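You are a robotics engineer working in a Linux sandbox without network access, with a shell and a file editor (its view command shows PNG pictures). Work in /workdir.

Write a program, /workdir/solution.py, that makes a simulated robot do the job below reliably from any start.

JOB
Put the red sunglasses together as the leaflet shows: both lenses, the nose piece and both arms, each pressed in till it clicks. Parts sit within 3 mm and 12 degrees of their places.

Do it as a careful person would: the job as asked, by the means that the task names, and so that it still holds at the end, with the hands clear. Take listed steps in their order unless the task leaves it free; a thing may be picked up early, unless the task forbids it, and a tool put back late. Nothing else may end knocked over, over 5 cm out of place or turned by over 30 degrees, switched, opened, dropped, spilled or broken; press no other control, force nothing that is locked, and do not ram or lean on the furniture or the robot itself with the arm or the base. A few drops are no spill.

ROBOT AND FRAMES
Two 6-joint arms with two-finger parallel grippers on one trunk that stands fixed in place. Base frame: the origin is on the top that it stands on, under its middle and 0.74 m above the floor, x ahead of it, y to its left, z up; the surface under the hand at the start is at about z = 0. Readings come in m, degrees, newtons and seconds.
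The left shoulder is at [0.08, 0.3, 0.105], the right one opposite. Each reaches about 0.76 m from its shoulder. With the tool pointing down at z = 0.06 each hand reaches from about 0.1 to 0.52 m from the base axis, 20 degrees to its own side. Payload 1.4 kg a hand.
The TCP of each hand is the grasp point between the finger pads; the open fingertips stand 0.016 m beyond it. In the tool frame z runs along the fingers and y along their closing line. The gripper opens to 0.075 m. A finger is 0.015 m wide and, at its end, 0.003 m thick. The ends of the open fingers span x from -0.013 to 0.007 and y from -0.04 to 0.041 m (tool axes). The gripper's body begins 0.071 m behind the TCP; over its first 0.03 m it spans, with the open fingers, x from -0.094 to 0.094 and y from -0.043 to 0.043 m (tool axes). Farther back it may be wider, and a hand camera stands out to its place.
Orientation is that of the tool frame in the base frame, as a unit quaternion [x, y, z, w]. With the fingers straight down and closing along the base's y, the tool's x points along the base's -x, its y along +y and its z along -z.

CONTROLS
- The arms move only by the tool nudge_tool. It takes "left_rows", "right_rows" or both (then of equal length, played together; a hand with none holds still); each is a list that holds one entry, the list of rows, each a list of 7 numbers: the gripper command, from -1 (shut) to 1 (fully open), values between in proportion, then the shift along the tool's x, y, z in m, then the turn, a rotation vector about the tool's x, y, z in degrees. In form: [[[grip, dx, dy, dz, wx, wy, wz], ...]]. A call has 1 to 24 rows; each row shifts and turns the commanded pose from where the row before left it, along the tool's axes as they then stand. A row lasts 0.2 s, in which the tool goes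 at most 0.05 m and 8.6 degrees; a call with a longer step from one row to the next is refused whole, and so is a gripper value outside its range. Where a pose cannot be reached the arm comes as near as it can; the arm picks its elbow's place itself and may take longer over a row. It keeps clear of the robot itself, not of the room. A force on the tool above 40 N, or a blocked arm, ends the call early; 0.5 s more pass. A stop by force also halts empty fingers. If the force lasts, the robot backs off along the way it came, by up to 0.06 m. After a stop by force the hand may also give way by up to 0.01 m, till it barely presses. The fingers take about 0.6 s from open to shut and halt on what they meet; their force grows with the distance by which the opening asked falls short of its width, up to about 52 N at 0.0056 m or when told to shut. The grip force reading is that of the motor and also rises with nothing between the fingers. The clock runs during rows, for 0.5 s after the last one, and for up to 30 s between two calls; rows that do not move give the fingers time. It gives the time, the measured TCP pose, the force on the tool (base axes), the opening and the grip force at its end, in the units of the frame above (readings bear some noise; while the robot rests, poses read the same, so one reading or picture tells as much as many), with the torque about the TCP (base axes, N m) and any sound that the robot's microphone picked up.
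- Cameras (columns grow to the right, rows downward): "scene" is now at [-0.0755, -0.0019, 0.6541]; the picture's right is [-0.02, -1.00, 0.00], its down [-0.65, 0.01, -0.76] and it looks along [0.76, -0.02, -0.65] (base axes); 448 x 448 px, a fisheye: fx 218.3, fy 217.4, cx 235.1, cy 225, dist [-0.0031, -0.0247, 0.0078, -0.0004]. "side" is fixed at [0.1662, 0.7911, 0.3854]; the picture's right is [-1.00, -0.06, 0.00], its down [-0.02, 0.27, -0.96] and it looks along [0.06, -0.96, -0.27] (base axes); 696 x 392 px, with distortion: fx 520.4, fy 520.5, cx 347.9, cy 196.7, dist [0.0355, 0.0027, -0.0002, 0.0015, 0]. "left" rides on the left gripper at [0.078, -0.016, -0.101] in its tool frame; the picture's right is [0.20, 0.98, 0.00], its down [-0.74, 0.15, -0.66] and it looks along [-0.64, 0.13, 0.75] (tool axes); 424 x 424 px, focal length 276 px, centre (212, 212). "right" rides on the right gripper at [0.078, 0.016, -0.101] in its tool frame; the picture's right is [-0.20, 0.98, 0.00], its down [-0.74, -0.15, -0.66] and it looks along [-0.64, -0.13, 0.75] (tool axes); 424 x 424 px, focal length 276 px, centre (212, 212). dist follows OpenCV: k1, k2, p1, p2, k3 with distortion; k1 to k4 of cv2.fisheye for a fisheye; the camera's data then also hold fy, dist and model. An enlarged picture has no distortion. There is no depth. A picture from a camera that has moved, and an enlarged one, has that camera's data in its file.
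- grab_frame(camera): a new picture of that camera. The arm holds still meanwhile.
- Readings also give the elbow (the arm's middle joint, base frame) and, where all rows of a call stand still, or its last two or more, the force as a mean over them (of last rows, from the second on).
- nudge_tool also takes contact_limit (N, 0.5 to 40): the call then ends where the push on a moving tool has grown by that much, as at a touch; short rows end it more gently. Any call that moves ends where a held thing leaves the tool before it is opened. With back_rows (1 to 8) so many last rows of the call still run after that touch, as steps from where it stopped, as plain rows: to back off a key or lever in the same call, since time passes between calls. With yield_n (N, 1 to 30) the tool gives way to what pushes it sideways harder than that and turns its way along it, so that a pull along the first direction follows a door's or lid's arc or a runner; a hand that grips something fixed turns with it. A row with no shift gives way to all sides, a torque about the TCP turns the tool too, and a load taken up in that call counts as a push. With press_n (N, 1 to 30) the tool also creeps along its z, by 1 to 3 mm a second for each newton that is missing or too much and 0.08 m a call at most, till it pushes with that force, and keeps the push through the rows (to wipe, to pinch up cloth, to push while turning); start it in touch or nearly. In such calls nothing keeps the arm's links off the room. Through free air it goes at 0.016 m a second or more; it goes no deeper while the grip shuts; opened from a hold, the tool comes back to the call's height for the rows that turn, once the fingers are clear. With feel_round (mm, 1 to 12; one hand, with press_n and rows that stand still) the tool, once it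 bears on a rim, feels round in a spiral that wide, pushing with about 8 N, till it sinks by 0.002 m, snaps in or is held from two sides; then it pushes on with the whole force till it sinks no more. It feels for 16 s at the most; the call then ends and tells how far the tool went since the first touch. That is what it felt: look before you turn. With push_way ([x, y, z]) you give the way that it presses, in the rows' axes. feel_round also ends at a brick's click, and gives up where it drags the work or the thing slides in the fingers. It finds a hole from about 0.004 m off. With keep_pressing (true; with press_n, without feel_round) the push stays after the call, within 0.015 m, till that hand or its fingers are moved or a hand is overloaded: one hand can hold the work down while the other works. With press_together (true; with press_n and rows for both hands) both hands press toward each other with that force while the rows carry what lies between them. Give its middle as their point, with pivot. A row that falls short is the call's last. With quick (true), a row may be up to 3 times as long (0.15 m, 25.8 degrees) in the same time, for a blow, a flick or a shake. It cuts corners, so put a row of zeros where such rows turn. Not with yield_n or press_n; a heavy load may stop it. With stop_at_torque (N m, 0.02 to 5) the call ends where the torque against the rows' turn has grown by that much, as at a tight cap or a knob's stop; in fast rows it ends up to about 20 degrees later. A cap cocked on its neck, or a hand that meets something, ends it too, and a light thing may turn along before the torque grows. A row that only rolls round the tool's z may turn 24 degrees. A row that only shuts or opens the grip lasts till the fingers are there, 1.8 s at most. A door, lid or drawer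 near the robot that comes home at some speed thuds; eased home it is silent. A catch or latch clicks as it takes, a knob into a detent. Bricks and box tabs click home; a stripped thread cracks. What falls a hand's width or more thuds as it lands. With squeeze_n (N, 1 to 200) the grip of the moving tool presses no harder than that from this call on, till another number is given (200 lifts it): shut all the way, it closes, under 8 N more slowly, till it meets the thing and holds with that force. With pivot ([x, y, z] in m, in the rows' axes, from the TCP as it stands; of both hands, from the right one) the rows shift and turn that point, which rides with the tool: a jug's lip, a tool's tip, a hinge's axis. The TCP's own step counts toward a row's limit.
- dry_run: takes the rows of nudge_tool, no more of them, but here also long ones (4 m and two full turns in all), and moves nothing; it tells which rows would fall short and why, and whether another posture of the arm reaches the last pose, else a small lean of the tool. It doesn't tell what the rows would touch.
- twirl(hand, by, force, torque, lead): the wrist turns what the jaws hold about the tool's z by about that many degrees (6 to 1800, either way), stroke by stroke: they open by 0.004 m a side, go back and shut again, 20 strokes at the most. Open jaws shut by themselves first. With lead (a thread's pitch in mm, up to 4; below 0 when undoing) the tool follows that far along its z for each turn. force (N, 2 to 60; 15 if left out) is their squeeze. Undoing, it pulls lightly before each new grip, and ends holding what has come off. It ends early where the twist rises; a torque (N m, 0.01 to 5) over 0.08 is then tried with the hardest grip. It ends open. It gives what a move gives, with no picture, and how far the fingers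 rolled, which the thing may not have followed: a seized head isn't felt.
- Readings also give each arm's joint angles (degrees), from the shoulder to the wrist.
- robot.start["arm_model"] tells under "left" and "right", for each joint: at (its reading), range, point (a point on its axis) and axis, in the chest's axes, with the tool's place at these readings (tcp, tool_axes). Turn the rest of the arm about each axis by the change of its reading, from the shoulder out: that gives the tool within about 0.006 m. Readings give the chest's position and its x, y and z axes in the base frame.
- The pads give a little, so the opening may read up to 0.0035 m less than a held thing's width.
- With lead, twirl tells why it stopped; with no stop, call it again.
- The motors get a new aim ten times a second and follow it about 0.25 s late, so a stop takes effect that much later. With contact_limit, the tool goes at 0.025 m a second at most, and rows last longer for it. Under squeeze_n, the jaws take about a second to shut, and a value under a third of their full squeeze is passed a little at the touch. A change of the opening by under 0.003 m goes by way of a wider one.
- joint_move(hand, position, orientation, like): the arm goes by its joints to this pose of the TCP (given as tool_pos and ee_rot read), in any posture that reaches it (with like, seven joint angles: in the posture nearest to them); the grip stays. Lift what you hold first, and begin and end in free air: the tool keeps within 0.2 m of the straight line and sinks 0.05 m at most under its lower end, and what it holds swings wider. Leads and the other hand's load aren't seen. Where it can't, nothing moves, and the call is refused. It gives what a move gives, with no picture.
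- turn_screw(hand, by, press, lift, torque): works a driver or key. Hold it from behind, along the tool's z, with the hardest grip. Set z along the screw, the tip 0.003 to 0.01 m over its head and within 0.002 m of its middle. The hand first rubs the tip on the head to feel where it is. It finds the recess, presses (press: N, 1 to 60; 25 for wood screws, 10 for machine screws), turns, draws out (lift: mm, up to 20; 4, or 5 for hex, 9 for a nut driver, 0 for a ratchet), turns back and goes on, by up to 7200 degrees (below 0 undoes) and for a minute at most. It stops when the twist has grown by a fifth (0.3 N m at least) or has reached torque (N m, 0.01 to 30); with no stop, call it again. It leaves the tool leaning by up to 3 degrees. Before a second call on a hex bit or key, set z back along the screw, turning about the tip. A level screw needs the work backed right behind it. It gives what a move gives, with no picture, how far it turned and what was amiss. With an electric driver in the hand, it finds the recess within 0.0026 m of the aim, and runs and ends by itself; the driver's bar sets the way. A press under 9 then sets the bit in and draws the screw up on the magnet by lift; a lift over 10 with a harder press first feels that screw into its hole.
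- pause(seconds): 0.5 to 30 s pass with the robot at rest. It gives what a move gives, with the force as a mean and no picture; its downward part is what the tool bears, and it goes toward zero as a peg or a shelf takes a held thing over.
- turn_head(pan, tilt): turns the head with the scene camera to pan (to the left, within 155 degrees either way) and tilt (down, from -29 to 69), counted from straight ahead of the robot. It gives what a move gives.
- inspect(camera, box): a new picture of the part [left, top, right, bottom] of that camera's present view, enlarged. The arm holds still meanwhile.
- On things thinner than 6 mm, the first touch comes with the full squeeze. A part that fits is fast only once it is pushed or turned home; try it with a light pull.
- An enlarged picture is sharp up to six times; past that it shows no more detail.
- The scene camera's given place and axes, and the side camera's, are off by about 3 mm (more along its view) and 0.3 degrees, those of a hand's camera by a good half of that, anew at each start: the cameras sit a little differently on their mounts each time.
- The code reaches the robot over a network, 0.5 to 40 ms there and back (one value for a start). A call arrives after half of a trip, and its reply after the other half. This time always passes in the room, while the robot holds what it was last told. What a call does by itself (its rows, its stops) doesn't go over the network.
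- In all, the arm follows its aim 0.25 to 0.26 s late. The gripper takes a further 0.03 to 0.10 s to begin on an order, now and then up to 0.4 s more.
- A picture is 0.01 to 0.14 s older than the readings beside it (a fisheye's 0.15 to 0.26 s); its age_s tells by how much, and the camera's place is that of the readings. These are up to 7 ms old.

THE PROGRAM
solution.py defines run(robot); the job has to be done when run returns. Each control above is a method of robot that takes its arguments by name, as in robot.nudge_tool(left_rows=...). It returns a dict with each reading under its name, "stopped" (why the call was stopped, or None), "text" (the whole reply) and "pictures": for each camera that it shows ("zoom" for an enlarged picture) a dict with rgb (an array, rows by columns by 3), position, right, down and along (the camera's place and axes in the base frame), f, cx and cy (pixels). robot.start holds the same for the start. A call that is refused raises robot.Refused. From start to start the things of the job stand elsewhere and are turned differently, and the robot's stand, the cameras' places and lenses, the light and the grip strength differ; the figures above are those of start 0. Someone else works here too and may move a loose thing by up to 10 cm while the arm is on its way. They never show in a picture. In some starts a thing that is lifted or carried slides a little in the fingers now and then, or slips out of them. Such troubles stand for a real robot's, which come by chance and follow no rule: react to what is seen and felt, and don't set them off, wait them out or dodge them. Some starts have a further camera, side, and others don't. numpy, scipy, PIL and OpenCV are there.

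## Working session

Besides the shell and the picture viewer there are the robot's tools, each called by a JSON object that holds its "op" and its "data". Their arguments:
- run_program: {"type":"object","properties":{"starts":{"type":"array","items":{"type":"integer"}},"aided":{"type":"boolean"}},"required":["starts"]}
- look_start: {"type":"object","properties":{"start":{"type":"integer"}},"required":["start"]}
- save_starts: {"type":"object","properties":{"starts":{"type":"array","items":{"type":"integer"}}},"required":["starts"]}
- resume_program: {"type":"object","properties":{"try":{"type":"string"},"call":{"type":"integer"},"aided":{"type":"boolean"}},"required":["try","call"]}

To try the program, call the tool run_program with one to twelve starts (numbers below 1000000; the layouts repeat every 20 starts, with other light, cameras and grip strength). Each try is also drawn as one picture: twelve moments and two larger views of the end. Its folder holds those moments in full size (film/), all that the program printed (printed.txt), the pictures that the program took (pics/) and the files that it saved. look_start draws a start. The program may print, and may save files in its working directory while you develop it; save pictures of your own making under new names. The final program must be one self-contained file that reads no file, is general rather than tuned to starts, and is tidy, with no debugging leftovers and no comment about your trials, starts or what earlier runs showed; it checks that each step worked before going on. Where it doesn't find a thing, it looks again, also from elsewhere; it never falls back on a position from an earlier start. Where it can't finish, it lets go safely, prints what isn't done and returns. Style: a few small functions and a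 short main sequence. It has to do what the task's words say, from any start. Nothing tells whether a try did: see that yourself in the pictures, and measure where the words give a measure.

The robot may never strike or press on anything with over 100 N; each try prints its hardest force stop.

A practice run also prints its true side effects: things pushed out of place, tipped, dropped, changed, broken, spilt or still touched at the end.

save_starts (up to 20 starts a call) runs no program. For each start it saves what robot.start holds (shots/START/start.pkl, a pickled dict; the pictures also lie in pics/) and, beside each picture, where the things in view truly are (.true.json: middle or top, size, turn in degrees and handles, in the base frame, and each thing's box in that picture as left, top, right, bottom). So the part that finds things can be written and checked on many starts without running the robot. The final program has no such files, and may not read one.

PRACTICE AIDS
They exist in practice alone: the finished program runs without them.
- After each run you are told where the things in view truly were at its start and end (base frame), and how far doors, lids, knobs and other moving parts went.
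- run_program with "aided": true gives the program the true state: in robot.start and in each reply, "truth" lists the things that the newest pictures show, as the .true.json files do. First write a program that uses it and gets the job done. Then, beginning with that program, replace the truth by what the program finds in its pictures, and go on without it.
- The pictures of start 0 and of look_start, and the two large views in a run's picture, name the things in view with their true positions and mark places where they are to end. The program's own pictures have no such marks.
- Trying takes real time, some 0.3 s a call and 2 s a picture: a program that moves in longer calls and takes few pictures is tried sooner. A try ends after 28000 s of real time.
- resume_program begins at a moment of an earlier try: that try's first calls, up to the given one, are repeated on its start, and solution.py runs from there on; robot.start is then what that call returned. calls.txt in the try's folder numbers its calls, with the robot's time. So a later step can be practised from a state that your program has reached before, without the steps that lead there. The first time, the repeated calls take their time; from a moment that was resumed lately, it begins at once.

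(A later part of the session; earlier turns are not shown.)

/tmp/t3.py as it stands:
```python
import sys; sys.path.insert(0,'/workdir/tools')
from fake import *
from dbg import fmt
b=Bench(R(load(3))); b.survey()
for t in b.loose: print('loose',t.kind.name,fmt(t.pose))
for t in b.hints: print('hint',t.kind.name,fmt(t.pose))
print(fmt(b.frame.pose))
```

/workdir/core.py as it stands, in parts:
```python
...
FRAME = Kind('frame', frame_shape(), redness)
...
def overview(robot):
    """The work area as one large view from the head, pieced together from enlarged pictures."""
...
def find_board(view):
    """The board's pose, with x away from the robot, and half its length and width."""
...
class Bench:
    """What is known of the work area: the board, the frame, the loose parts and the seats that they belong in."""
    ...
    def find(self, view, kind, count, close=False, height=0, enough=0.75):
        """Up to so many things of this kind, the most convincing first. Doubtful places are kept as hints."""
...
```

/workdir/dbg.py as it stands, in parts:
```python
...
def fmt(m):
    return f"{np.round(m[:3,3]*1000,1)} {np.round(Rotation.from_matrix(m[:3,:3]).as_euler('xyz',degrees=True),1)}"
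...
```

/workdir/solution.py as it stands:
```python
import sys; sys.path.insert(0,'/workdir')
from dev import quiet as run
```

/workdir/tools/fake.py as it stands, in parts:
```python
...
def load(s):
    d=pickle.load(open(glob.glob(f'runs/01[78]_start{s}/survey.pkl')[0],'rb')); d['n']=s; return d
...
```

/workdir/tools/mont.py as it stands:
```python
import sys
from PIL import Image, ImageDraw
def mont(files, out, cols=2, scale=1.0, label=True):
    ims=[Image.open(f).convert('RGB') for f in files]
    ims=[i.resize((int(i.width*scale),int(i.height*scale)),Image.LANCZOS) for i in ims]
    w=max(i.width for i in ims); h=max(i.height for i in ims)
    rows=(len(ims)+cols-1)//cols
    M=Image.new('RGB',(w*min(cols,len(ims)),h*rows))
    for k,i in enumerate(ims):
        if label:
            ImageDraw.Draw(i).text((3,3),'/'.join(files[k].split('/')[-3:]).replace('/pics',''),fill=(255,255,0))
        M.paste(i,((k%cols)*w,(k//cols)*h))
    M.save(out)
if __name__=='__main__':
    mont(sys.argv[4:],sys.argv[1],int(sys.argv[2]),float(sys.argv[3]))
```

```bash
cd /workdir && cat tools/fake.py; cat >> /tmp/t3.py <<'EOF'
d=load(3)
for t in d['truth']: print({k:v for k,v in t.items() if k in ('name','middle','top','size','turn')})
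EOF
python3 /tmp/t3.py | tail -14; ls runs | grep -E "^041"; grep -E "survey|close|plan" runs/041_start123/log.txt | cut -c1-400 | head -20
```

```text
import sys; sys.path.insert(0,'/workdir'); sys.path.insert(0,'/workdir/tools')
from dbg import *
import glob,time
class R:
    def __init__(s,d): s.d=d; s.k=0; s.start=dict(d['start'],pictures=pickle.load(open(f"shots/{d['n']}/start.pkl",'rb'))['pictures'])
    def turn_head(s,**k): return s.start
    def grab_frame(s,camera): return {'pictures':{'scene':s.d['whole']}}
    def inspect(s,camera,box): s.k+=1; return {'pictures':{'zoom':s.d['tiles'][(s.k-1)%6]}}
def load(s):
    d=pickle.load(open(glob.glob(f'runs/01[78]_start{s}/survey.pkl')[0],'rb')); d['n']=s; return d
def sheet(ims,cols,out='view/a.png'):
    h=max(i.shape[0] for i in ims); w=max(i.shape[1] for i in ims); ims=[np.pad(i,((0,h-i.shape[0]),(0,w-i.shape[1]),(0,0))) for i in ims]
    ims+=[np.zeros_like(ims[0])]*(-len(ims)%cols)
    cv2.imwrite(out,np.vstack([np.hstack(ims[i:i+cols]) for i in range(0,len(ims),cols)])[...,::-1])
def put(h,m,width=None):
    h.reply=dict(h.reply,**{h.name+'_tool_pos':m[:3,3],h.name+'_ee_rot':Rotation.from_matrix(m[:3,:3]).as_quat()})
    if width: h.reply[h.name+'_width']=width*MM
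hint nose piece [68.1 63.4  6.3] [-90.    6.7 131.8]
hint nose piece [ 42.8 267.    6.3] [-90.    6.7  88.9]
hint nose piece [ 29.9 339.3   6.3] [-90.    6.7 -91.6]
hint nose piece [ 82.6 255.6   6.3] [-90.    6.7 -88.1]
hint nose piece [  72.3 -205.1    6.3] [-90.    6.7 179.8]
[280.   66.7   8.1] [ 0.1 -0.1 -0.2]
{'name': 'dark lens', 'size': [0.051, 0.039, 0.004]}
{'name': 'sunglasses arm', 'size': [0.006, 0.028, 0.136]}
{'name': 'dark lens', 'size': [0.051, 0.039, 0.004]}
{'name': 'sunglasses arm', 'size': [0.006, 0.028, 0.136]}
{'name': 'nose piece', 'size': [0.018, 0.028, 0.014]}
{'name': 'green work board', 'size': [0.64, 0.33, 0.038]}
{'name': 'sunglasses frame', 'size': [0.147, 0.048, 0.015]}
{'name': 'leaflet', 'size': [0.42, 0.193, 0.265]}
041_start120
041_start122
041_start123
041_start130
041_start131
041_start136
041_start137
041_start138
041_start141
041_start143
041_start149
041_start150
[8] survey frame [274.  73.   8.] 0; arm [354. -68.  12.] 0; arm [354. 214.  12.] 1; lens [242. 223.  22.] -1; lens [242. -78.  22.] 0 hints [('nose piece', array([63., 59.,  7.])), ('nose piece', array([ 29., 264.,   7.])), ('nose piece', array([ 64., 382.,   7.])), ('nose piece', array([ 64., 382.,   7.]))]
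[22 t31] plan left grip 1 skew 0 at [242.4 223.2  22. ] [-0.   0.1 -0.8] stop False
[65 t82] plan right grip 0 skew 0 at [242.4 -77.9  22. ] [ 0.  -0.   0.3] stop False
   052_close nose piece q0.93 [74.8 56.1  0.2] [  1.8  -0.9 -37.3]
   053_close nose piece q0.37 [44.  34.5  4.9] [ 21.4  -6.5 -30.9]
[127 t160] look_closely nose piece [74.8 56.1  0.2] [  1.8  -0.9 -37.3]
[127 t160] plan left grip 1 skew 0 at [74.8 56.1  0.2] [  1.8  -0.9 -37.3] stop False
[176 t221] plan left grip 1 skew 0 at [353.9 214.2  12. ] [-0.7 -0.2  0.8] stop False
[228 t275] plan right grip 1 skew 0 at [354.  -67.9  12. ] [-1.1 -0.3  0. ] stop False
```

```bash
cd /workdir && cp core.py solution.py && rm -rf src_042 && cp -r src src_042 && cp core.py fallback_042.py && python3 -c "import ast;ast.parse(open('solution.py').read())" && grep -nE "open\(|pickle|/workdir|truth" solution.py
```

```text
638:    def is_open(a, b):
641:    if is_open(start, goal):
665:                    known[edge] = is_open(nodes[edge[0]], nodes[edge[1]])
```

{"op": "run_program", "data": {"starts": [151,152,153,154,155,156,157,158,159,160,161,162], "aided": false}}

```text
start 151: the program ran to its end; ended at 324 s after 265 calls; force stops 0; side effects: none; picture: runs/042_start151/film.png
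truly, at the start (base frame, m): dark lens middle [0.244, 0.12, 0.024], turned -90.0 degrees; sunglasses arm middle [0.347, 0.112, 0.08], turned -90.0 degrees; dark lens middle [0.244, -0.18, 0.024], turned -90.0 degrees; sunglasses arm middle [0.347, -0.168, 0.08], turned -90.0 degrees; nose piece middle [0.156, -0.057, 0.01], turned 167.0 degrees; green work board middle [0.334, -0.03, 0.019], turned -90.0 degrees; sunglasses frame middle [0.274, -0.03, 0.016], turned -90.0 degrees; leaflet middle [0.617, 0.028, 0.133], turned -90.0 degrees; folded grey t-shirt middle [0.15, 0.648, 0.029], turned -89.0 degrees
truly, at the end (base frame, m): dark lens middle [0.272, 0.004, 0.012], turned -89.0 degrees; sunglasses arm middle [0.272, 0.038, 0.081], turned -89.0 degrees; dark lens middle [0.273, -0.065, 0.012], turned -88.0 degrees; sunglasses arm middle [0.274, -0.099, 0.081], turned -88.0 degrees; nose piece middle [0.273, -0.031, 0.021], turned -87.0 degrees; green work board middle [0.334, -0.03, 0.019], turned -90.0 degrees; sunglasses frame middle [0.272, -0.031, 0.016], turned -89.0 degrees; leaflet middle [0.617, 0.028, 0.133], turned -90.0 degrees
All five parts have clicked in.

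start 152: the program ran to its end; ended at 298 s after 264 calls; force stops 0; side effects: none; picture: runs/042_start152/film.png
truly, at the start (base frame, m): dark lens middle [0.244, 0.07, 0.024], turned -90.0 degrees; sunglasses arm middle [0.347, 0.062, 0.08], turned -90.0 degrees; dark lens middle [0.244, -0.23, 0.024], turned -90.0 degrees; sunglasses arm middle [0.347, -0.218, 0.08], turned -90.0 degrees; nose piece middle [0.448, -0.239, 0.015], turned -12.0 degrees; green work board middle [0.334, -0.08, 0.019], turned -90.0 degrees; sunglasses frame middle [0.274, -0.08, 0.016], turned -90.0 degrees; leaflet middle [0.629, -0.041, 0.133], turned -89.0 degrees; folded grey t-shirt middle [0.15, 0.598, 0.029], turned -89.0 degrees; folded grey t-shirt middle [0.157, 0.601, 0.009], turned -91.0 degrees
truly, at the end (base frame, m): dark lens middle [0.274, -0.046, 0.012], turned -90.0 degrees; sunglasses arm middle [0.275, -0.012, 0.081], turned -89.0 degrees; dark lens middle [0.275, -0.115, 0.012], turned -90.0 degrees; sunglasses arm middle [0.275, -0.149, 0.081], turned -90.0 degrees; nose piece middle [0.275, -0.08, 0.021], turned -90.0 degrees; green work board middle [0.334, -0.08, 0.019], turned -90.0 degrees; sunglasses frame middle [0.275, -0.08, 0.016], turned -90.0 degrees; leaflet middle [0.629, -0.041, 0.133], turned -89.0 degrees; folded grey t-shirt middle [0.15, 0.598, 0.029], turned -89.0 degrees; folded grey t-shirt middle [0.157, 0.601, 0.009], turned -91.0 degrees
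All five parts have clicked in.

start 153: the program ran to its end; ended at 314 s after 286 calls; force stops 0; side effects: none; picture: runs/042_start153/film.png
truly, at the start (base frame, m): dark lens middle [0.244, 0.12, 0.024], turned -90.0 degrees; sunglasses arm middle [0.347, 0.112, 0.08], turned -90.0 degrees; dark lens middle [0.244, -0.18, 0.024], turned -90.0 degrees; sunglasses arm middle [0.347, -0.168, 0.08], turned -90.0 degrees; nose piece middle [0.283, 0.208, 0.015], turned -69.0 degrees; green work board middle [0.334, -0.03, 0.019], turned -90.0 degrees; sunglasses frame middle [0.274, -0.03, 0.016], turned -90.0 degrees; leaflet middle [0.626, -0.067, 0.133], turned -91.0 degrees; folded grey t-shirt middle [0.15, 0.648, 0.029], turned -89.0 degrees
truly, at the end (base frame, m): dark lens middle [0.274, 0.004, 0.012], turned -89.0 degrees; sunglasses arm middle [0.275, 0.038, 0.081], turned -90.0 degrees; dark lens middle [0.274, -0.065, 0.012], turned -91.0 degrees; sunglasses arm middle [0.274, -0.099, 0.081], turned -90.0 degrees; nose piece middle [0.275, -0.03, 0.021], turned -91.0 degrees; green work board middle [0.334, -0.03, 0.019], turned -90.0 degrees; leaflet middle [0.626, -0.067, 0.133], turned -91.0 degrees; sunglasses frame middle [0.274, -0.03, 0.016], turned -90.0 degrees
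All five parts have clicked in.

start 154: the program ran to its end; ended at 388 s after 319 calls; force stops 0; side effects: none; picture: runs/042_start154/film.png
truly, at the start (base frame, m): dark lens middle [0.244, 0.12, 0.024], turned -90.0 degrees; sunglasses arm middle [0.347, 0.112, 0.08], turned -90.0 degrees; dark lens middle [0.244, -0.18, 0.024], turned -90.0 degrees; sunglasses arm middle [0.347, -0.168, 0.08], turned -90.0 degrees; nose piece middle [0.188, 0.181, 0.015], turned 145.0 degrees; green work board middle [0.334, -0.03, 0.019], turned -90.0 degrees; sunglasses frame middle [0.274, -0.03, 0.016], turned -90.0 degrees; leaflet middle [0.622, -0.048, 0.133], turned -92.0 degrees; folded grey t-shirt middle [0.15, 0.648, 0.029], turned -89.0 degrees
truly, at the end (base frame, m): dark lens middle [0.274, 0.004, 0.012], turned -90.0 degrees; sunglasses arm middle [0.274, 0.038, 0.081], turned -90.0 degrees; dark lens middle [0.274, -0.065, 0.012], turned -90.0 degrees; sunglasses arm middle [0.274, -0.099, 0.081], turned -90.0 degrees; nose piece middle [0.275, -0.03, 0.021], turned -90.0 degrees; green work board middle [0.334, -0.03, 0.019], turned -90.0 degrees; sunglasses frame middle [0.274, -0.03, 0.016], turned -90.0 degrees; leaflet middle [0.622, -0.048, 0.133], turned -92.0 degrees
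Setback: the nose piece is not where it was.
All five parts have clicked in.

start 155: the program ran to its end; ended at 304 s after 264 calls; force stops 0; side effects: none; picture: runs/042_start155/film.png
truly, at the start (base frame, m): dark lens middle [0.244, 0.17, 0.024], turned -90.0 degrees; sunglasses arm middle [0.347, 0.162, 0.08], turned -90.0 degrees; dark lens middle [0.244, -0.13, 0.024], turned -90.0 degrees; sunglasses arm middle [0.347, -0.118, 0.08], turned -90.0 degrees; nose piece middle [0.329, -0.011, 0.015], turned -35.0 degrees; green work board middle [0.334, 0.02, 0.019], turned -90.0 degrees; sunglasses frame middle [0.274, 0.02, 0.016], turned -90.0 degrees; leaflet middle [0.626, 0.05, 0.133], turned -92.0 degrees
truly, at the end (base frame, m): dark lens middle [0.273, 0.054, 0.012], turned -89.0 degrees; sunglasses arm middle [0.273, 0.088, 0.081], turned -89.0 degrees; dark lens middle [0.274, -0.015, 0.012], turned -90.0 degrees; sunglasses arm middle [0.275, -0.049, 0.081], turned -89.0 degrees; nose piece middle [0.274, 0.019, 0.021], turned -89.0 degrees; green work board middle [0.334, 0.02, 0.019], turned -90.0 degrees; sunglasses frame middle [0.273, 0.019, 0.016], turned -89.0 degrees; leaflet middle [0.626, 0.05, 0.133], turned -92.0 degrees
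All five parts have clicked in.

start 156: the program ran to its end; ended at 349 s after 289 calls; force stops 0; side effects: none; picture: runs/042_start156/film.png
truly, at the start (base frame, m): dark lens middle [0.194, 0.12, 0.024], turned -90.0 degrees; sunglasses arm middle [0.297, 0.112, 0.08], turned -90.0 degrees; dark lens middle [0.194, -0.18, 0.024], turned -90.0 degrees; sunglasses arm middle [0.297, -0.168, 0.08], turned -90.0 degrees; nose piece middle [0.294, 0.145, 0.015], turned 5.0 degrees; leaflet middle [0.565, 0.075, 0.133], turned -89.0 degrees; green work board middle [0.284, -0.03, 0.019], turned -90.0 degrees; sunglasses frame middle [0.224, -0.03, 0.016], turned -90.0 degrees
truly, at the end (base frame, m): dark lens middle [0.223, 0.005, 0.012], turned -90.0 degrees; sunglasses arm middle [0.224, 0.039, 0.081], turned -91.0 degrees; dark lens middle [0.223, -0.064, 0.012], turned -90.0 degrees; sunglasses arm middle [0.223, -0.098, 0.081], turned -91.0 degrees; nose piece middle [0.224, -0.03, 0.021], turned -91.0 degrees; leaflet middle [0.565, 0.075, 0.133], turned -89.0 degrees; green work board middle [0.284, -0.03, 0.019], turned -90.0 degrees; sunglasses frame middle [0.223, -0.03, 0.016], turned -90.0 degrees
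All five parts have clicked in.

start 157: the program ran to its end; ended at 386 s after 333 calls; force stops 0; side effects: none; picture: runs/042_start157/film.png
truly, at the start (base frame, m): dark lens middle [0.244, 0.07, 0.024], turned -90.0 degrees; sunglasses arm middle [0.347, 0.062, 0.08], turned -90.0 degrees; dark lens middle [0.244, -0.23, 0.024], turned -90.0 degrees; sunglasses arm middle [0.347, -0.218, 0.08], turned -90.0 degrees; nose piece middle [0.084, -0.041, 0.007], turned -3.0 degrees; green work board middle [0.334, -0.08, 0.019], turned -90.0 degrees; sunglasses frame middle [0.274, -0.08, 0.016], turned -90.0 degrees; leaflet middle [0.625, -0.084, 0.133], turned -92.0 degrees; folded grey t-shirt middle [0.15, 0.598, 0.029], turned -89.0 degrees; folded grey t-shirt middle [0.157, 0.601, 0.009], turned -91.0 degrees
truly, at the end (base frame, m): dark lens middle [0.267, -0.046, 0.012], turned -87.0 degrees; sunglasses arm middle [0.266, -0.012, 0.081], turned -89.0 degrees; dark lens middle [0.271, -0.115, 0.012], turned -87.0 degrees; sunglasses arm middle [0.273, -0.149, 0.081], turned -87.0 degrees; nose piece middle [0.27, -0.081, 0.021], turned -88.0 degrees; green work board middle [0.334, -0.08, 0.019], turned -90.0 degrees; sunglasses frame middle [0.269, -0.081, 0.016], turned -87.0 degrees; leaflet middle [0.625, -0.084, 0.133], turned -92.0 degrees; folded grey t-shirt middle [0.15, 0.598, 0.029], turned -89.0 degrees; folded grey t-shirt middle [0.157, 0.601, 0.009], turned -91.0 degrees
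Setback: the left lens does not go in.
Setback: the lens was not caught.
All five parts have clicked in.

start 158: the program ran to its end; ended at 297 s after 261 calls; force stops 0; side effects: none; picture: runs/042_start158/film.png
truly, at the start (base frame, m): dark lens middle [0.244, 0.12, 0.024], turned -90.0 degrees; sunglasses arm middle [0.347, 0.112, 0.08], turned -90.0 degrees; dark lens middle [0.244, -0.18, 0.024], turned -90.0 degrees; sunglasses arm middle [0.347, -0.168, 0.08], turned -90.0 degrees; nose piece middle [0.091, 0.078, 0.007], turned 115.0 degrees; green work board middle [0.334, -0.03, 0.019], turned -90.0 degrees; sunglasses frame middle [0.274, -0.03, 0.016], turned -90.0 degrees; leaflet middle [0.633, -0.044, 0.133], turned -92.0 degrees; folded grey t-shirt middle [0.15, 0.648, 0.029], turned -89.0 degrees
truly, at the end (base frame, m): dark lens middle [0.275, 0.004, 0.012], turned -89.0 degrees; sunglasses arm middle [0.276, 0.038, 0.081], turned -89.0 degrees; dark lens middle [0.276, -0.065, 0.012], turned -90.0 degrees; sunglasses arm middle [0.278, -0.099, 0.081], turned -88.0 degrees; nose piece middle [0.277, -0.03, 0.021], turned -91.0 degrees; green work board middle [0.334, -0.03, 0.019], turned -90.0 degrees; sunglasses frame middle [0.276, -0.03, 0.016], turned -89.0 degrees; leaflet middle [0.633, -0.044, 0.133], turned -92.0 degrees
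All five parts have clicked in.

start 159: the program ran to its end; ended at 316 s after 259 calls; force stops 0; side effects: none; picture: runs/042_start159/film.png
truly, at the start (base frame, m): dark lens middle [0.244, 0.12, 0.024], turned -90.0 degrees; sunglasses arm middle [0.347, 0.112, 0.08], turned -90.0 degrees; dark lens middle [0.244, -0.18, 0.024], turned -90.0 degrees; sunglasses arm middle [0.347, -0.168, 0.08], turned -90.0 degrees; nose piece middle [0.172, 0.054, 0.015], turned -32.0 degrees; green work board middle [0.334, -0.03, 0.019], turned -90.0 degrees; sunglasses frame middle [0.274, -0.03, 0.016], turned -90.0 degrees; leaflet middle [0.624, -0.064, 0.133], turned -91.0 degrees; folded grey t-shirt middle [0.15, 0.648, 0.029], turned -89.0 degrees; folded grey t-shirt middle [0.157, 0.651, 0.009], turned -91.0 degrees
truly, at the end (base frame, m): dark lens middle [0.274, 0.004, 0.012], turned -90.0 degrees; sunglasses arm middle [0.274, 0.038, 0.081], turned -89.0 degrees; dark lens middle [0.274, -0.065, 0.012], turned -90.0 degrees; sunglasses arm middle [0.275, -0.098, 0.081], turned -90.0 degrees; nose piece middle [0.275, -0.03, 0.021], turned -89.0 degrees; green work board middle [0.334, -0.03, 0.019], turned -90.0 degrees; leaflet middle [0.624, -0.064, 0.133], turned -91.0 degrees; sunglasses frame middle [0.274, -0.03, 0.016], turned -90.0 degrees; folded grey t-shirt middle [0.15, 0.648, 0.029], turned -89.0 degrees; folded grey t-shirt middle [0.157, 0.651, 0.009], turned -91.0 degrees
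All five parts have clicked in.

start 160: the program ran to its end; ended at 299 s after 245 calls; force stops 0; side effects: none; picture: runs/042_start160/film.png
truly, at the start (base frame, m): dark lens middle [0.194, 0.07, 0.024], turned -90.0 degrees; sunglasses arm middle [0.297, 0.062, 0.08], turned -90.0 degrees; dark lens middle [0.194, -0.23, 0.024], turned -90.0 degrees; sunglasses arm middle [0.297, -0.218, 0.08], turned -90.0 degrees; nose piece middle [0.322, -0.156, 0.015], turned -29.0 degrees; green work board middle [0.284, -0.08, 0.019], turned -90.0 degrees; sunglasses frame middle [0.224, -0.08, 0.016], turned -90.0 degrees; leaflet middle [0.58, -0.054, 0.133], turned -90.0 degrees; folded grey t-shirt middle [0.1, 0.598, 0.029], turned -89.0 degrees; folded grey t-shirt middle [0.107, 0.601, 0.009], turned -91.0 degrees
truly, at the end (base frame, m): dark lens middle [0.224, -0.046, 0.012], turned -89.0 degrees; sunglasses arm middle [0.224, -0.013, 0.081], turned -90.0 degrees; dark lens middle [0.224, -0.115, 0.012], turned -90.0 degrees; sunglasses arm middle [0.224, -0.149, 0.081], turned -90.0 degrees; nose piece middle [0.224, -0.081, 0.021], turned -90.0 degrees; green work board middle [0.284, -0.08, 0.019], turned -90.0 degrees; leaflet middle [0.58, -0.054, 0.133], turned -90.0 degrees; sunglasses frame middle [0.224, -0.081, 0.016], turned -90.0 degrees; folded grey t-shirt middle [0.1, 0.598, 0.029], turned -89.0 degrees
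Setback: the nose piece is not where it was.
All five parts have clicked in.

start 161: the program ran to its end; ended at 331 s after 288 calls; force stops 0; side effects: none; picture: runs/042_start161/film.png
truly, at the start (base frame, m): dark lens middle [0.244, 0.12, 0.024], turned -90.0 degrees; sunglasses arm middle [0.347, 0.112, 0.08], turned -90.0 degrees; dark lens middle [0.244, -0.18, 0.024], turned -90.0 degrees; sunglasses arm middle [0.347, -0.168, 0.08], turned -90.0 degrees; nose piece middle [0.334, 0.031, 0.015], turned 95.0 degrees; green work board middle [0.334, -0.03, 0.019], turned -90.0 degrees; leaflet middle [0.618, -0.068, 0.133], turned -90.0 degrees; sunglasses frame middle [0.274, -0.03, 0.016], turned -90.0 degrees; folded grey t-shirt middle [0.15, 0.648, 0.029], turned -89.0 degrees
truly, at the end (base frame, m): dark lens middle [0.273, 0.004, 0.012], turned -90.0 degrees; sunglasses arm middle [0.274, 0.038, 0.081], turned -90.0 degrees; dark lens middle [0.273, -0.065, 0.012], turned -90.0 degrees; sunglasses arm middle [0.274, -0.099, 0.081], turned -90.0 degrees; nose piece middle [0.274, -0.03, 0.021], turned -92.0 degrees; green work board middle [0.334, -0.03, 0.019], turned -90.0 degrees; leaflet middle [0.618, -0.068, 0.133], turned -90.0 degrees; sunglasses frame middle [0.273, -0.03, 0.016], turned -90.0 degrees
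All five parts have clicked in.

start 162: the program ran to its end; ended at 311 s after 274 calls; force stops 0; side effects: none; picture: runs/042_start162/film.png
truly, at the start (base frame, m): dark lens middle [0.194, 0.07, 0.024], turned -90.0 degrees; sunglasses arm middle [0.297, 0.062, 0.08], turned -90.0 degrees; dark lens middle [0.194, -0.23, 0.024], turned -90.0 degrees; sunglasses arm middle [0.297, -0.218, 0.08], turned -90.0 degrees; nose piece middle [0.305, -0.306, 0.015], turned -146.0 degrees; green work board middle [0.284, -0.08, 0.019], turned -90.0 degrees; leaflet middle [0.57, -0.064, 0.133], turned -92.0 degrees; sunglasses frame middle [0.224, -0.08, 0.016], turned -90.0 degrees; folded grey t-shirt middle [0.1, 0.598, 0.029], turned -89.0 degrees; folded grey t-shirt middle [0.107, 0.601, 0.009], turned -91.0 degrees
truly, at the end (base frame, m): dark lens middle [0.223, -0.046, 0.012], turned -89.0 degrees; sunglasses arm middle [0.224, -0.012, 0.081], turned -90.0 degrees; dark lens middle [0.223, -0.115, 0.012], turned -89.0 degrees; sunglasses arm middle [0.224, -0.149, 0.081], turned -90.0 degrees; nose piece middle [0.224, -0.08, 0.021], turned -90.0 degrees; green work board middle [0.284, -0.08, 0.019], turned -90.0 degrees; leaflet middle [0.57, -0.064, 0.133], turned -92.0 degrees; sunglasses frame middle [0.223, -0.08, 0.016], turned -90.0 degrees
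All five parts have clicked in.
```

View /workdir/runs/042_start157/film.png

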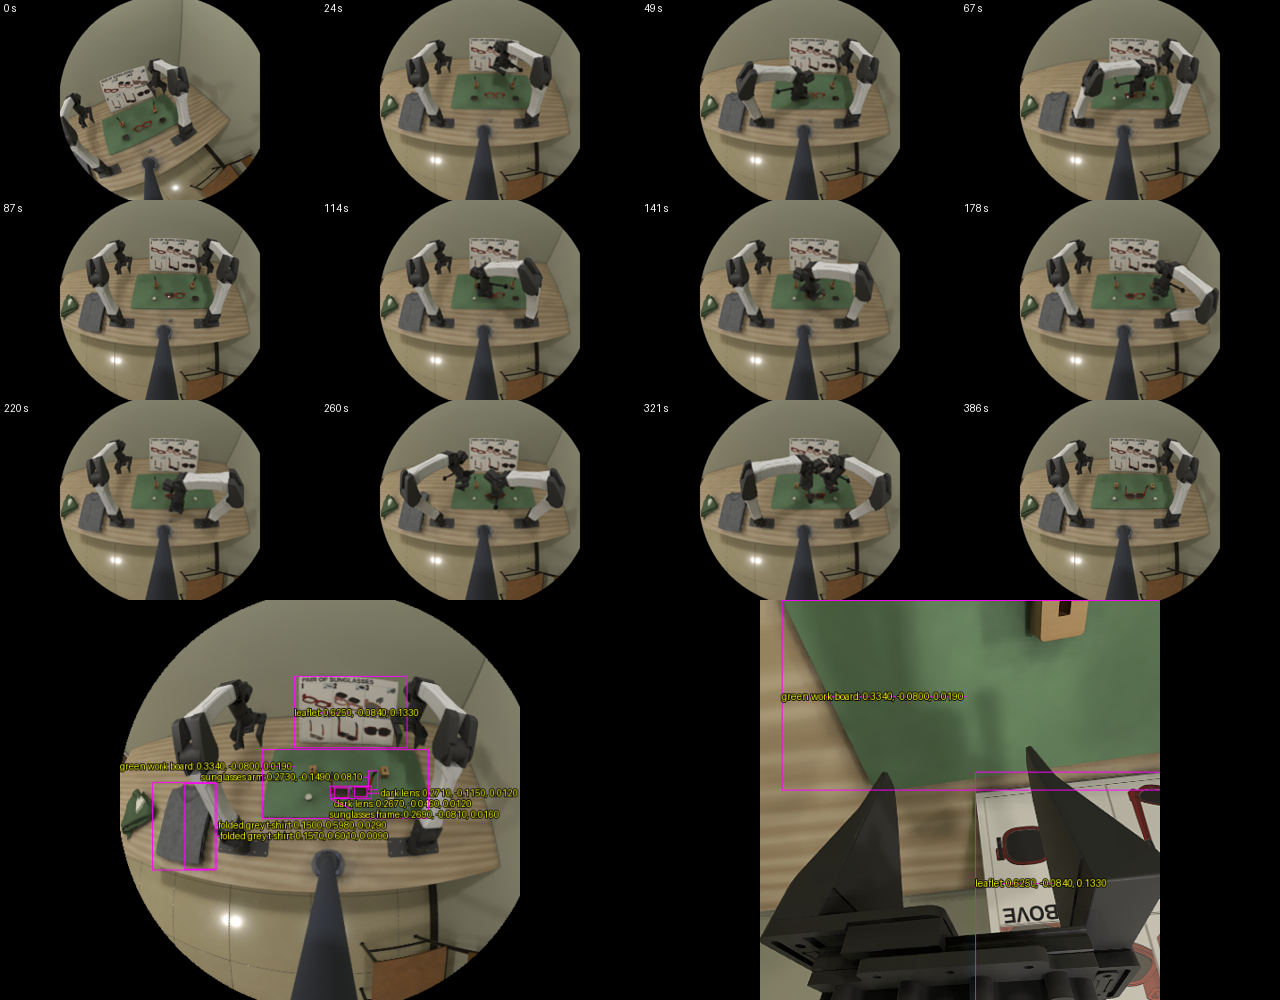

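```bash
cd /workdir; ls runs/042_start157 runs/042_start157/pics | head -150 | tr '\n' ' '; cut -c1-170 runs/042_start157/calls.txt | sed -n 20,100p
```

```text
runs/042_start157: calls.txt film film.png pics printed.txt solution.py  runs/042_start157/pics: 000_left.json 000_left.png 000_right.json 000_right.png 000_scene.json 000_scene.png 000_side.json 000_side.png 002_scene.json 002_scene.png 003_zoom.json 003_zoom.png 004_zoom.json 004_zoom.png 005_zoom.json 005_zoom.png 006_zoom.json 006_zoom.png 007_zoom.json 007_zoom.png 008_zoom.json 008_zoom.png 010_zoom.json 010_zoom.png 015_zoom.json 015_zoom.png 019_zoom.json 019_zoom.png 023_zoom.json 023_zoom.png 031_zoom.json 031_zoom.png 036_zoom.json 036_zoom.png 042_zoom.json 042_zoom.png 045_zoom.json 045_zoom.png 051_zoom.json 051_zoom.png 052_zoom.json 052_zoom.png 055_zoom.json 055_zoom.png 057_zoom.json 057_zoom.png 067_zoom.json 067_zoom.png 084_scene.json 084_scene.png 085_zoom.json 085_zoom.png 086_zoom.json 086_zoom.png 087_zoom.json 087_zoom.png 088_zoom.json 088_zoom.png 089_zoom.json 089_zoom.png 090_zoom.json 090_zoom.png 094_zoom.json 094_zoom.png 095_zoom.json 095_zoom.png 099_zoom.json 099_zoom.png 102_zoom.json 102_zoom.png 108_zoom.json 108_zoom.png 113_zoom.json 113_zoom.png 119_zoom.json 119_zoom.png 130_scene.json 130_scene.png 131_zoom.json 131_zoom.png 132_zoom.json 132_zoom.png 133_zoom.json 133_zoom.png 134_zoom.json 134_zoom.png 135_zoom.json 135_zoom.png 136_zoom.json 136_zoom.png 140_zoom.json 140_zoom.png 141_zoom.json 141_zoom.png 150_zoom.json 150_zoom.png 164_zoom.json 164_zoom.png 167_zoom.json 167_zoom.png 172_zoom.json 172_zoom.png 177_zoom.json 177_zoom.png 183_zoom.json 183_zoom.png 184_zoom.json 184_zoom.png 186_zoom.json 186_zoom.png 189_zoom.json 189_zoom.png 198_zoom.json 198_zoom.png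 207_zoom.json 207_zoom.png 210_zoom.json 210_zoom.png 212_zoom.json 212_zoom.png 214_zoom.json 214_zoom.png 219_zoom.json 219_zoom.png 228_zoom.json 228_zoom.png 230_zoom.json 230_zoom.png 231_zoom.json 231_zoom.png 234_zoom.json 234_zoom.png 235_zoom.json 235_zoom.png 237_zoom.json 237_zoom.png 238_zoom.json 238_zoom.png 240_zoom.json 240_zoom.png 241_zoom.json 20 26.9 s inspect
21 31.2 s nudge_tool
22 32.5 s nudge_tool
23 33.9 s nudge_tool
24 36.9 s nudge_tool
25 38.2 s nudge_tool
26 38.3 s inspect
27 39.6 s nudge_tool
28 40.4 s nudge_tool
29 41.1 s nudge_tool
30 41.8 s nudge_tool
31 41.8 s inspect
32 42.8 s nudge_tool
33 43.5 s nudge_tool
34 44.2 s nudge_tool
35 45.0 s nudge_tool
36 45.0 s inspect
37 45.7 s nudge_tool
38 46.5 s nudge_tool
39 46.5 s inspect
40 47.3 s nudge_tool
41 49.2 s nudge_tool
42 51.1 s nudge_tool
43 52.8 s nudge_tool
44 52.8 s inspect
45 52.9 s inspect
46 55.4 s nudge_tool
47 55.4 s inspect
48 57.2 s nudge_tool
49 57.2 s inspect
50 58.2 s nudge_tool
51 59.5 s nudge_tool
52 61.2 s nudge_tool
53 62.0 s nudge_tool
54 63.3 s nudge_tool
55 66.6 s nudge_tool
56 67.3 s nudge_tool
57 67.4 s inspect
58 68.4 s nudge_tool
59 69.1 s nudge_tool
60 69.8 s nudge_tool
61 70.5 s nudge_tool
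62 72.7 s nudge_tool
63 74.8 s nudge_tool
64 76.9 s nudge_tool
65 78.7 s nudge_tool
66 79.6 s nudge_tool
67 82.1 s nudge_tool
68 84.6 s nudge_tool
69 86.3 s nudge_tool
70 87.4 s turn_head
71 87.4 s grab_frame
72 87.5 s inspect
73 87.6 s inspect
74 87.8 s inspect
75 87.9 s inspect
76 88.0 s inspect
77 88.1 s inspect
78 92.2 s nudge_tool
79 96.6 s nudge_tool
80 96.6 s inspect
81 96.7 s inspect
82 102.1 s nudge_tool
83 103.7 s nudge_tool
84 103.7 s inspect
85 105.7 s nudge_tool
86 106.4 s nudge_tool
87 106.5 s inspect
88 107.6 s nudge_tool
89 108.3 s nudge_tool
90 109.1 s nudge_tool
91 109.8 s nudge_tool
92 109.8 s inspect
93 110.8 s nudge_tool
94 111.5 s nudge_tool
95 112.2 s nudge_tool
96 113.0 s nudge_tool
97 113.0 s inspect
98 113.8 s nudge_tool
99 114.5 s nudge_tool
100 115.3 s nudge_tool
```

```bash
cd /workdir/runs/042_start157/pics && python3 /workdir/tools/mont.py /workdir/view/a.png 4 0.75 042_zoom.png 045_zoom.png 051_zoom.png 055_zoom.png 057_zoom.png 067_zoom.png 094_zoom.png 099_zoom.png 108_zoom.png 119_zoom.png 140_zoom.png 150_zoom.png && python3 -c "
from PIL import Image; print(Image.open('/workdir/view/a.png').size)"
```

```text
(1272, 954)
```

View /workdir/view/a.png

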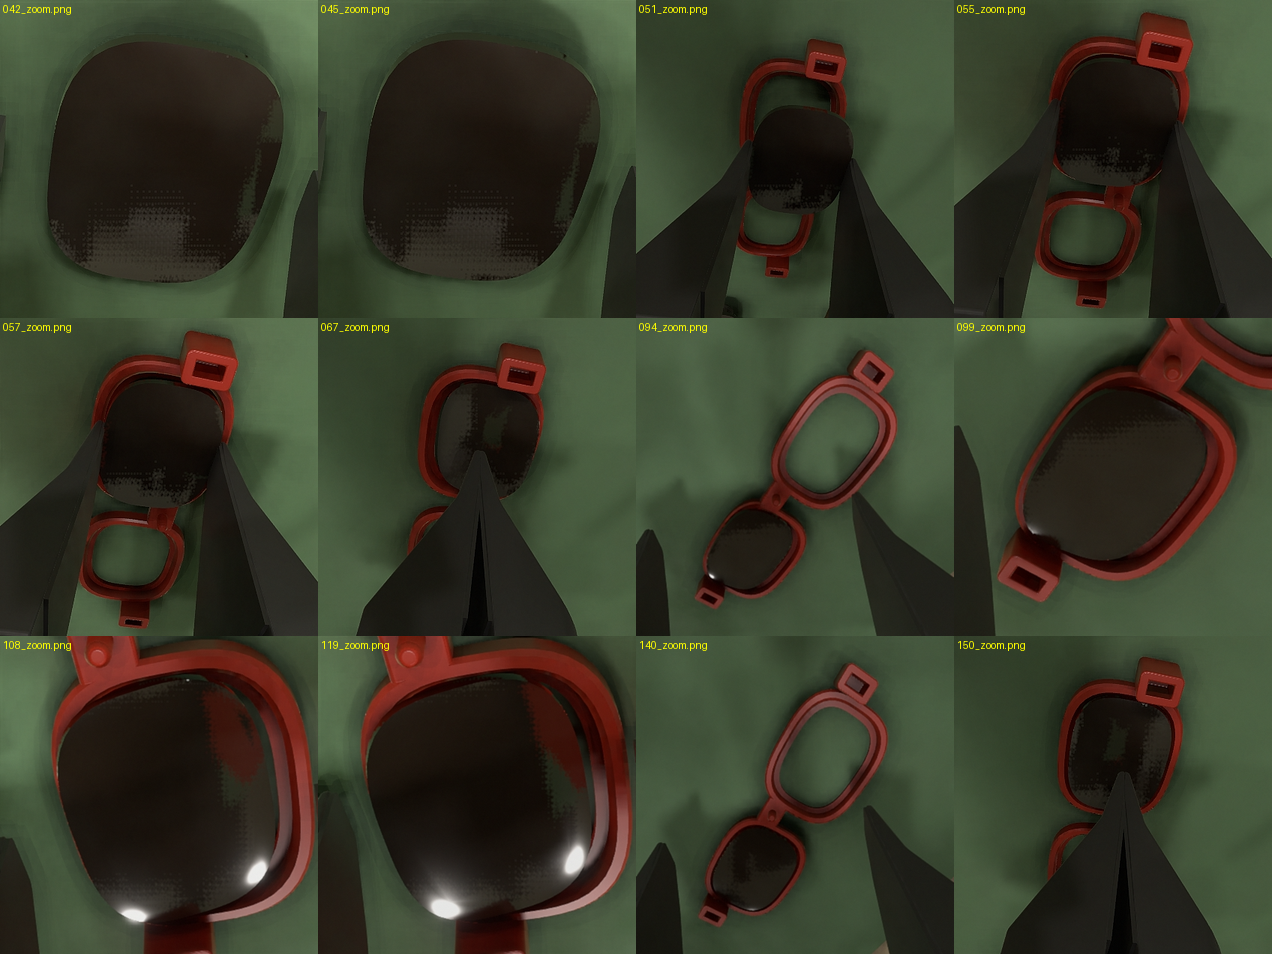

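```bash
cd /workdir && cat > /tmp/fr.py <<'EOF'
import sys; sys.path.insert(0,'/workdir'); sys.path.insert(0,'/workdir/tools')
from dbg import *
import json,glob
from PIL import Image
def pic(p):
    d=json.load(open(p[:-4]+'.json')); d['rgb']=np.array(Image.open(p).convert('RGB')); return d
run=sys.argv[1]
print(json.load(open(f'{run}/pics/003_zoom.json')))
class R:
    def __init__(s,files): s.f=files; s.k=0
    def grab_frame(s,camera): return {'pictures':{'scene':pic(s.f[0])}}
    def inspect(s,camera,box): s.k+=1; return {'pictures':{'zoom':pic(s.f[s.k])}}
fs=sorted(glob.glob(f'{run}/pics/*.png'))
for i,f in enumerate(fs):
    if f.endswith('scene.png') and not f.endswith('000_scene.png'):
        v=core.overview(R(fs[i:i+7]))
        b=Bench.__new__(Bench); b.board,b.half=find_board(v); b.fixtures=[]; b.hints=[]
        print(f,[fmt(t.pose) for t in b.find(v,FRAME,1,enough=.5)],fmt(b.board))
EOF
sed -i 's/^from dbg import \*/from dbg import *\nimport core/' /tmp/fr.py; python3 /tmp/fr.py runs/042_start157
```

```text
{'position': [-0.0957, 0.0001, 0.6262], 'right': [0.0012, -1.0, 0.0], 'down': [-0.883, -0.0011, -0.4694], 'along': [0.4694, 0.0006, -0.883], 'f': 850.1, 'cx': 586.1, 'cy': 84.3, 'age_s': 0.231}
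runs/042_start157/pics/002_scene.png ['[272.  -74.5   8. ] [-0.  0. -0.]'] [329.8 -73.4   8. ] [0. 0. 0.]
runs/042_start157/pics/084_scene.png ['[272.7 -74.6   8. ] [ 0.  -0.1  0.2]'] [329.8 -73.4   8. ] [0. 0. 0.]
runs/042_start157/pics/130_scene.png ['[267.2 -75.2   8. ] [-0.   0.   2.8]'] [329.7 -73.4   8. ] [ 0.  0. -0.]
```

```bash
cd /workdir && grep -l "lens does not go in" runs/0[34]*/log.txt | tr '\n' ' '; echo; grep -n -B14 "lens does not go in" runs/041_start149/log.txt | cut -c1-200
```

```text
runs/040_start113/log.txt runs/041_start149/log.txt 
12-   008_thing l q0.95 [-0.31 -0.36  0.25] [-0.1  0.1  0.1]
13-[45 t56] take w 38.2 held [0.03 0.45 0.11] [ 0.1  0.1 -0. ]
14-   009_frame l q1.00 [-0.76 -0.13  1.15] [-0.9  0.1 -0.1]
15-   011_frame l q1.00 [ 0.05 -0.11 -0.44] [-0.1  0.1 -0. ]
16-   013_load l q0.90 [0.09 0.57 0.85] [-1.   0.  -0.2]
17-[48 t58] sight_load True err [ 0.95  0.12 32.5 ] [ 0.1 -0.2 -0.2] held [0.12 1.02 0.96] [-0.9  0.1 -0.3]
18-   015_load l q0.92 [ 0.04 -0.03  0.07] [-0.1  0.  -0. ]
19-[50 t60] sight_load True err [0.23 1.6  7.5 ] [0.  0.  0.3] held [0.16 1.   1.04] [-1.   0.1 -0.3]
20-   017_load l q0.92 [ 0.07 -0.11  0.01] [-0.  0. -0.]
21-[52 t62] sight_load True err [0.11 0.05 7.09] [-0.   0.3 -0.2] held [0.22 0.89 1.05] [-1.   0.1 -0.3]
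22-   018_frame l q1.00 [0.73 0.58 0.62] [-0.6  0.2  0. ]
23-[62 t76] clicks 5 False  F [-0.7, -0.6, 6.6] [219.6  51.   29.3] [179.6   0.1  90.3]
24-[63 t78] clicks 8 False  F [-0.7, -1.2, 9.2] [219.7  50.5  28.7] [179.5   0.1  90.3]
25-[64 t81] clicks 12 False  F [-0.2, -3.1, 13.5] [219.9  50.6  28.3] [179.5   0.1  90.3]
26:Setback: the left lens does not go in.
```

```bash
cd /workdir && grep -n -B12 "lens does not go in" runs/040_start113/log.txt | cut -c1-200; ls runs/040_start113/*.jpg runs/041_start149/*.jpg | head -60 | tr '\n' ' '; ls runs/041_start149/pics/*.png | sed -n 12,32p | tr '\n' ' '; ls runs/040_start113/pics/*.png | sed -n 12,45p | tr '\n' ' '
```

```text
87-   054_load r q0.72 [0.03 0.04 0.08] [ 0.1  0.  -0. ]
88-[215 t250] sight_load True err [-0.81  0.49  7.73] [0.2 0.2 0. ] held [-0.97 -1.74  4.05] [-2.4  0.3  0.2]
89-   056_load r q0.71 [ 0.03  0.01 -0.07] [0.1 0.  0. ]
90-[217 t252] sight_load True err [-0.67  1.08  7.49] [ 0.5  0.2 -0. ] held [-0.95 -1.74  3.98] [-2.3  0.4  0.2]
91-   058_load r q0.67 [-0.06  0.03  0.06] [0.2 0.  0. ]
92-[219 t254] sight_load True err [0.3  0.4  7.32] [-0.  0. -0.] held [-1.   -1.7   4.04] [-2.2  0.4  0.2]
93-   060_load r q0.72 [-0.07 -0.01 -0.01] [ 0.1  0.  -0. ]
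94-[221 t256] sight_load True err [0.35 0.33 7.24] [ 0.1 -0.2 -0.1] held [-1.08 -1.71  4.03] [-2.1  0.4  0.2]
95-   061_frame r q0.97 [-2.48  0.44  0.88] [ 0.5  0.1 -0.6]
96-[231 t271] clicks 5 False  F [0.0, 0.4, 5.7] [275.2 -60.7  29.5] [180.   -0.4 -90.5]
97-[232 t273] clicks 8 False  F [0.2, -0.2, 9.0] [275.  -60.7  29. ] [180.   -0.4 -90.5]
98-[233 t275] clicks 12 False  F [1.4, 3.7, 15.3] [275.1 -61.   28.3] [-179.9   -0.5  -90.5]
99:Setback: the right lens does not go in.
runs/040_start113/001_frame.jpg runs/040_start113/003_frame.jpg runs/040_start113/005_thing.jpg runs/040_start113/006_thing.jpg runs/040_start113/007_thing.jpg runs/040_start113/008_thing.jpg runs/040_start113/009_frame.jpg runs/040_start113/011_frame.jpg runs/040_start113/013_load.jpg runs/040_start113/015_load.jpg runs/040_start113/017_load.jpg runs/040_start113/018_frame.jpg runs/040_start113/020_thing.jpg runs/040_start113/021_thing.jpg runs/040_start113/022_thing.jpg runs/040_start113/023_thing.jpg runs/040_start113/024_frame.jpg runs/040_start113/025_frame.jpg runs/040_start113/026_close.jpg runs/040_start113/027_thing.jpg runs/040_start113/028_thing.jpg runs/040_start113/029_thing.jpg runs/040_start113/030_thing.jpg runs/040_start113/031_thing.jpg runs/040_start113/032_frame.jpg runs/040_start113/034_close.jpg runs/040_start113/035_thing.jpg runs/040_start113/036_thing.jpg runs/040_start113/037_thing.jpg runs/040_start113/038_thing.jpg runs/040_start113/039_thing.jpg runs/040_start113/040_thing.jpg runs/040_start113/041_thing.jpg runs/040_start113/042_thing.jpg runs/040_start113/043_thing.jpg runs/040_start113/044_frame.jpg runs/040_start113/046_frame.jpg runs/040_start113/048_load.jpg runs/040_start113/050_load.jpg runs/040_start113/052_load.jpg runs/040_start113/054_load.jpg runs/040_start113/056_load.jpg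 runs/040_start113/058_load.jpg runs/040_start113/060_load.jpg runs/040_start113/061_frame.jpg runs/040_start113/063_frame.jpg runs/040_start113/065_close.jpg runs/040_start113/066_close.jpg runs/040_start113/067_thing.jpg runs/040_start113/068_thing.jpg runs/040_start113/069_thing.jpg runs/040_start113/070_thing.jpg runs/040_start113/071_frame.jpg runs/040_start113/073_close.jpg runs/040_start113/074_frame.jpg runs/040_start113/076_thing.jpg runs/040_start113/077_thing.jpg runs/040_start113/078_thing.jpg runs/040_start113/079_thing.jpg runs/040_start113/080_frame.jpg runs/041_start149/pics/011_zoom.png runs/041_start149/pics/015_zoom.png runs/041_start149/pics/020_zoom.png runs/041_start149/pics/024_zoom.png runs/041_start149/pics/036_zoom.png runs/041_start149/pics/041_zoom.png runs/041_start149/pics/045_zoom.png runs/041_start149/pics/049_zoom.png runs/041_start149/pics/056_zoom.png runs/041_start149/pics/057_zoom.png runs/041_start149/pics/060_zoom.png runs/041_start149/pics/062_zoom.png runs/041_start149/pics/072_zoom.png runs/041_start149/pics/085_scene.png runs/041_start149/pics/086_zoom.png runs/041_start149/pics/087_zoom.png runs/041_start149/pics/088_zoom.png runs/041_start149/pics/089_zoom.png runs/041_start149/pics/090_zoom.png runs/041_start149/pics/091_zoom.png runs/041_start149/pics/095_zoom.png runs/040_start113/pics/010_zoom.png runs/040_start113/pics/017_zoom.png runs/040_start113/pics/021_zoom.png runs/040_start113/pics/028_zoom.png runs/040_start113/pics/037_zoom.png runs/040_start113/pics/042_zoom.png runs/040_start113/pics/046_zoom.png runs/040_start113/pics/051_zoom.png runs/040_start113/pics/061_zoom.png runs/040_start113/pics/062_zoom.png runs/040_start113/pics/064_zoom.png runs/040_start113/pics/067_zoom.png runs/040_start113/pics/077_zoom.png runs/040_start113/pics/098_zoom.png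 runs/040_start113/pics/102_zoom.png runs/040_start113/pics/106_zoom.png runs/040_start113/pics/109_zoom.png runs/040_start113/pics/121_scene.png runs/040_start113/pics/122_zoom.png runs/040_start113/pics/123_zoom.png runs/040_start113/pics/124_zoom.png runs/040_start113/pics/125_zoom.png runs/040_start113/pics/126_zoom.png runs/040_start113/pics/127_zoom.png runs/040_start113/pics/132_zoom.png runs/040_start113/pics/133_zoom.png runs/040_start113/pics/137_zoom.png runs/040_start113/pics/139_zoom.png runs/040_start113/pics/145_zoom.png runs/040_start113/pics/150_zoom.png runs/040_start113/pics/154_zoom.png runs/040_start113/pics/168_scene.png runs/040_start113/pics/169_zoom.png runs/040_start113/pics/170_zoom.png 
```

```bash
cd /workdir/runs && python3 /workdir/tools/mont.py /workdir/view/a.png 4 0.75 041_start149/017_load.jpg 041_start149/pics/062_zoom.png 041_start149/pics/072_zoom.png 041_start149/pics/095_zoom.png 040_start113/060_load.jpg 040_start113/061_frame.jpg 040_start113/063_frame.jpg 040_start113/067_thing.jpg
```

```text
(no output)
```

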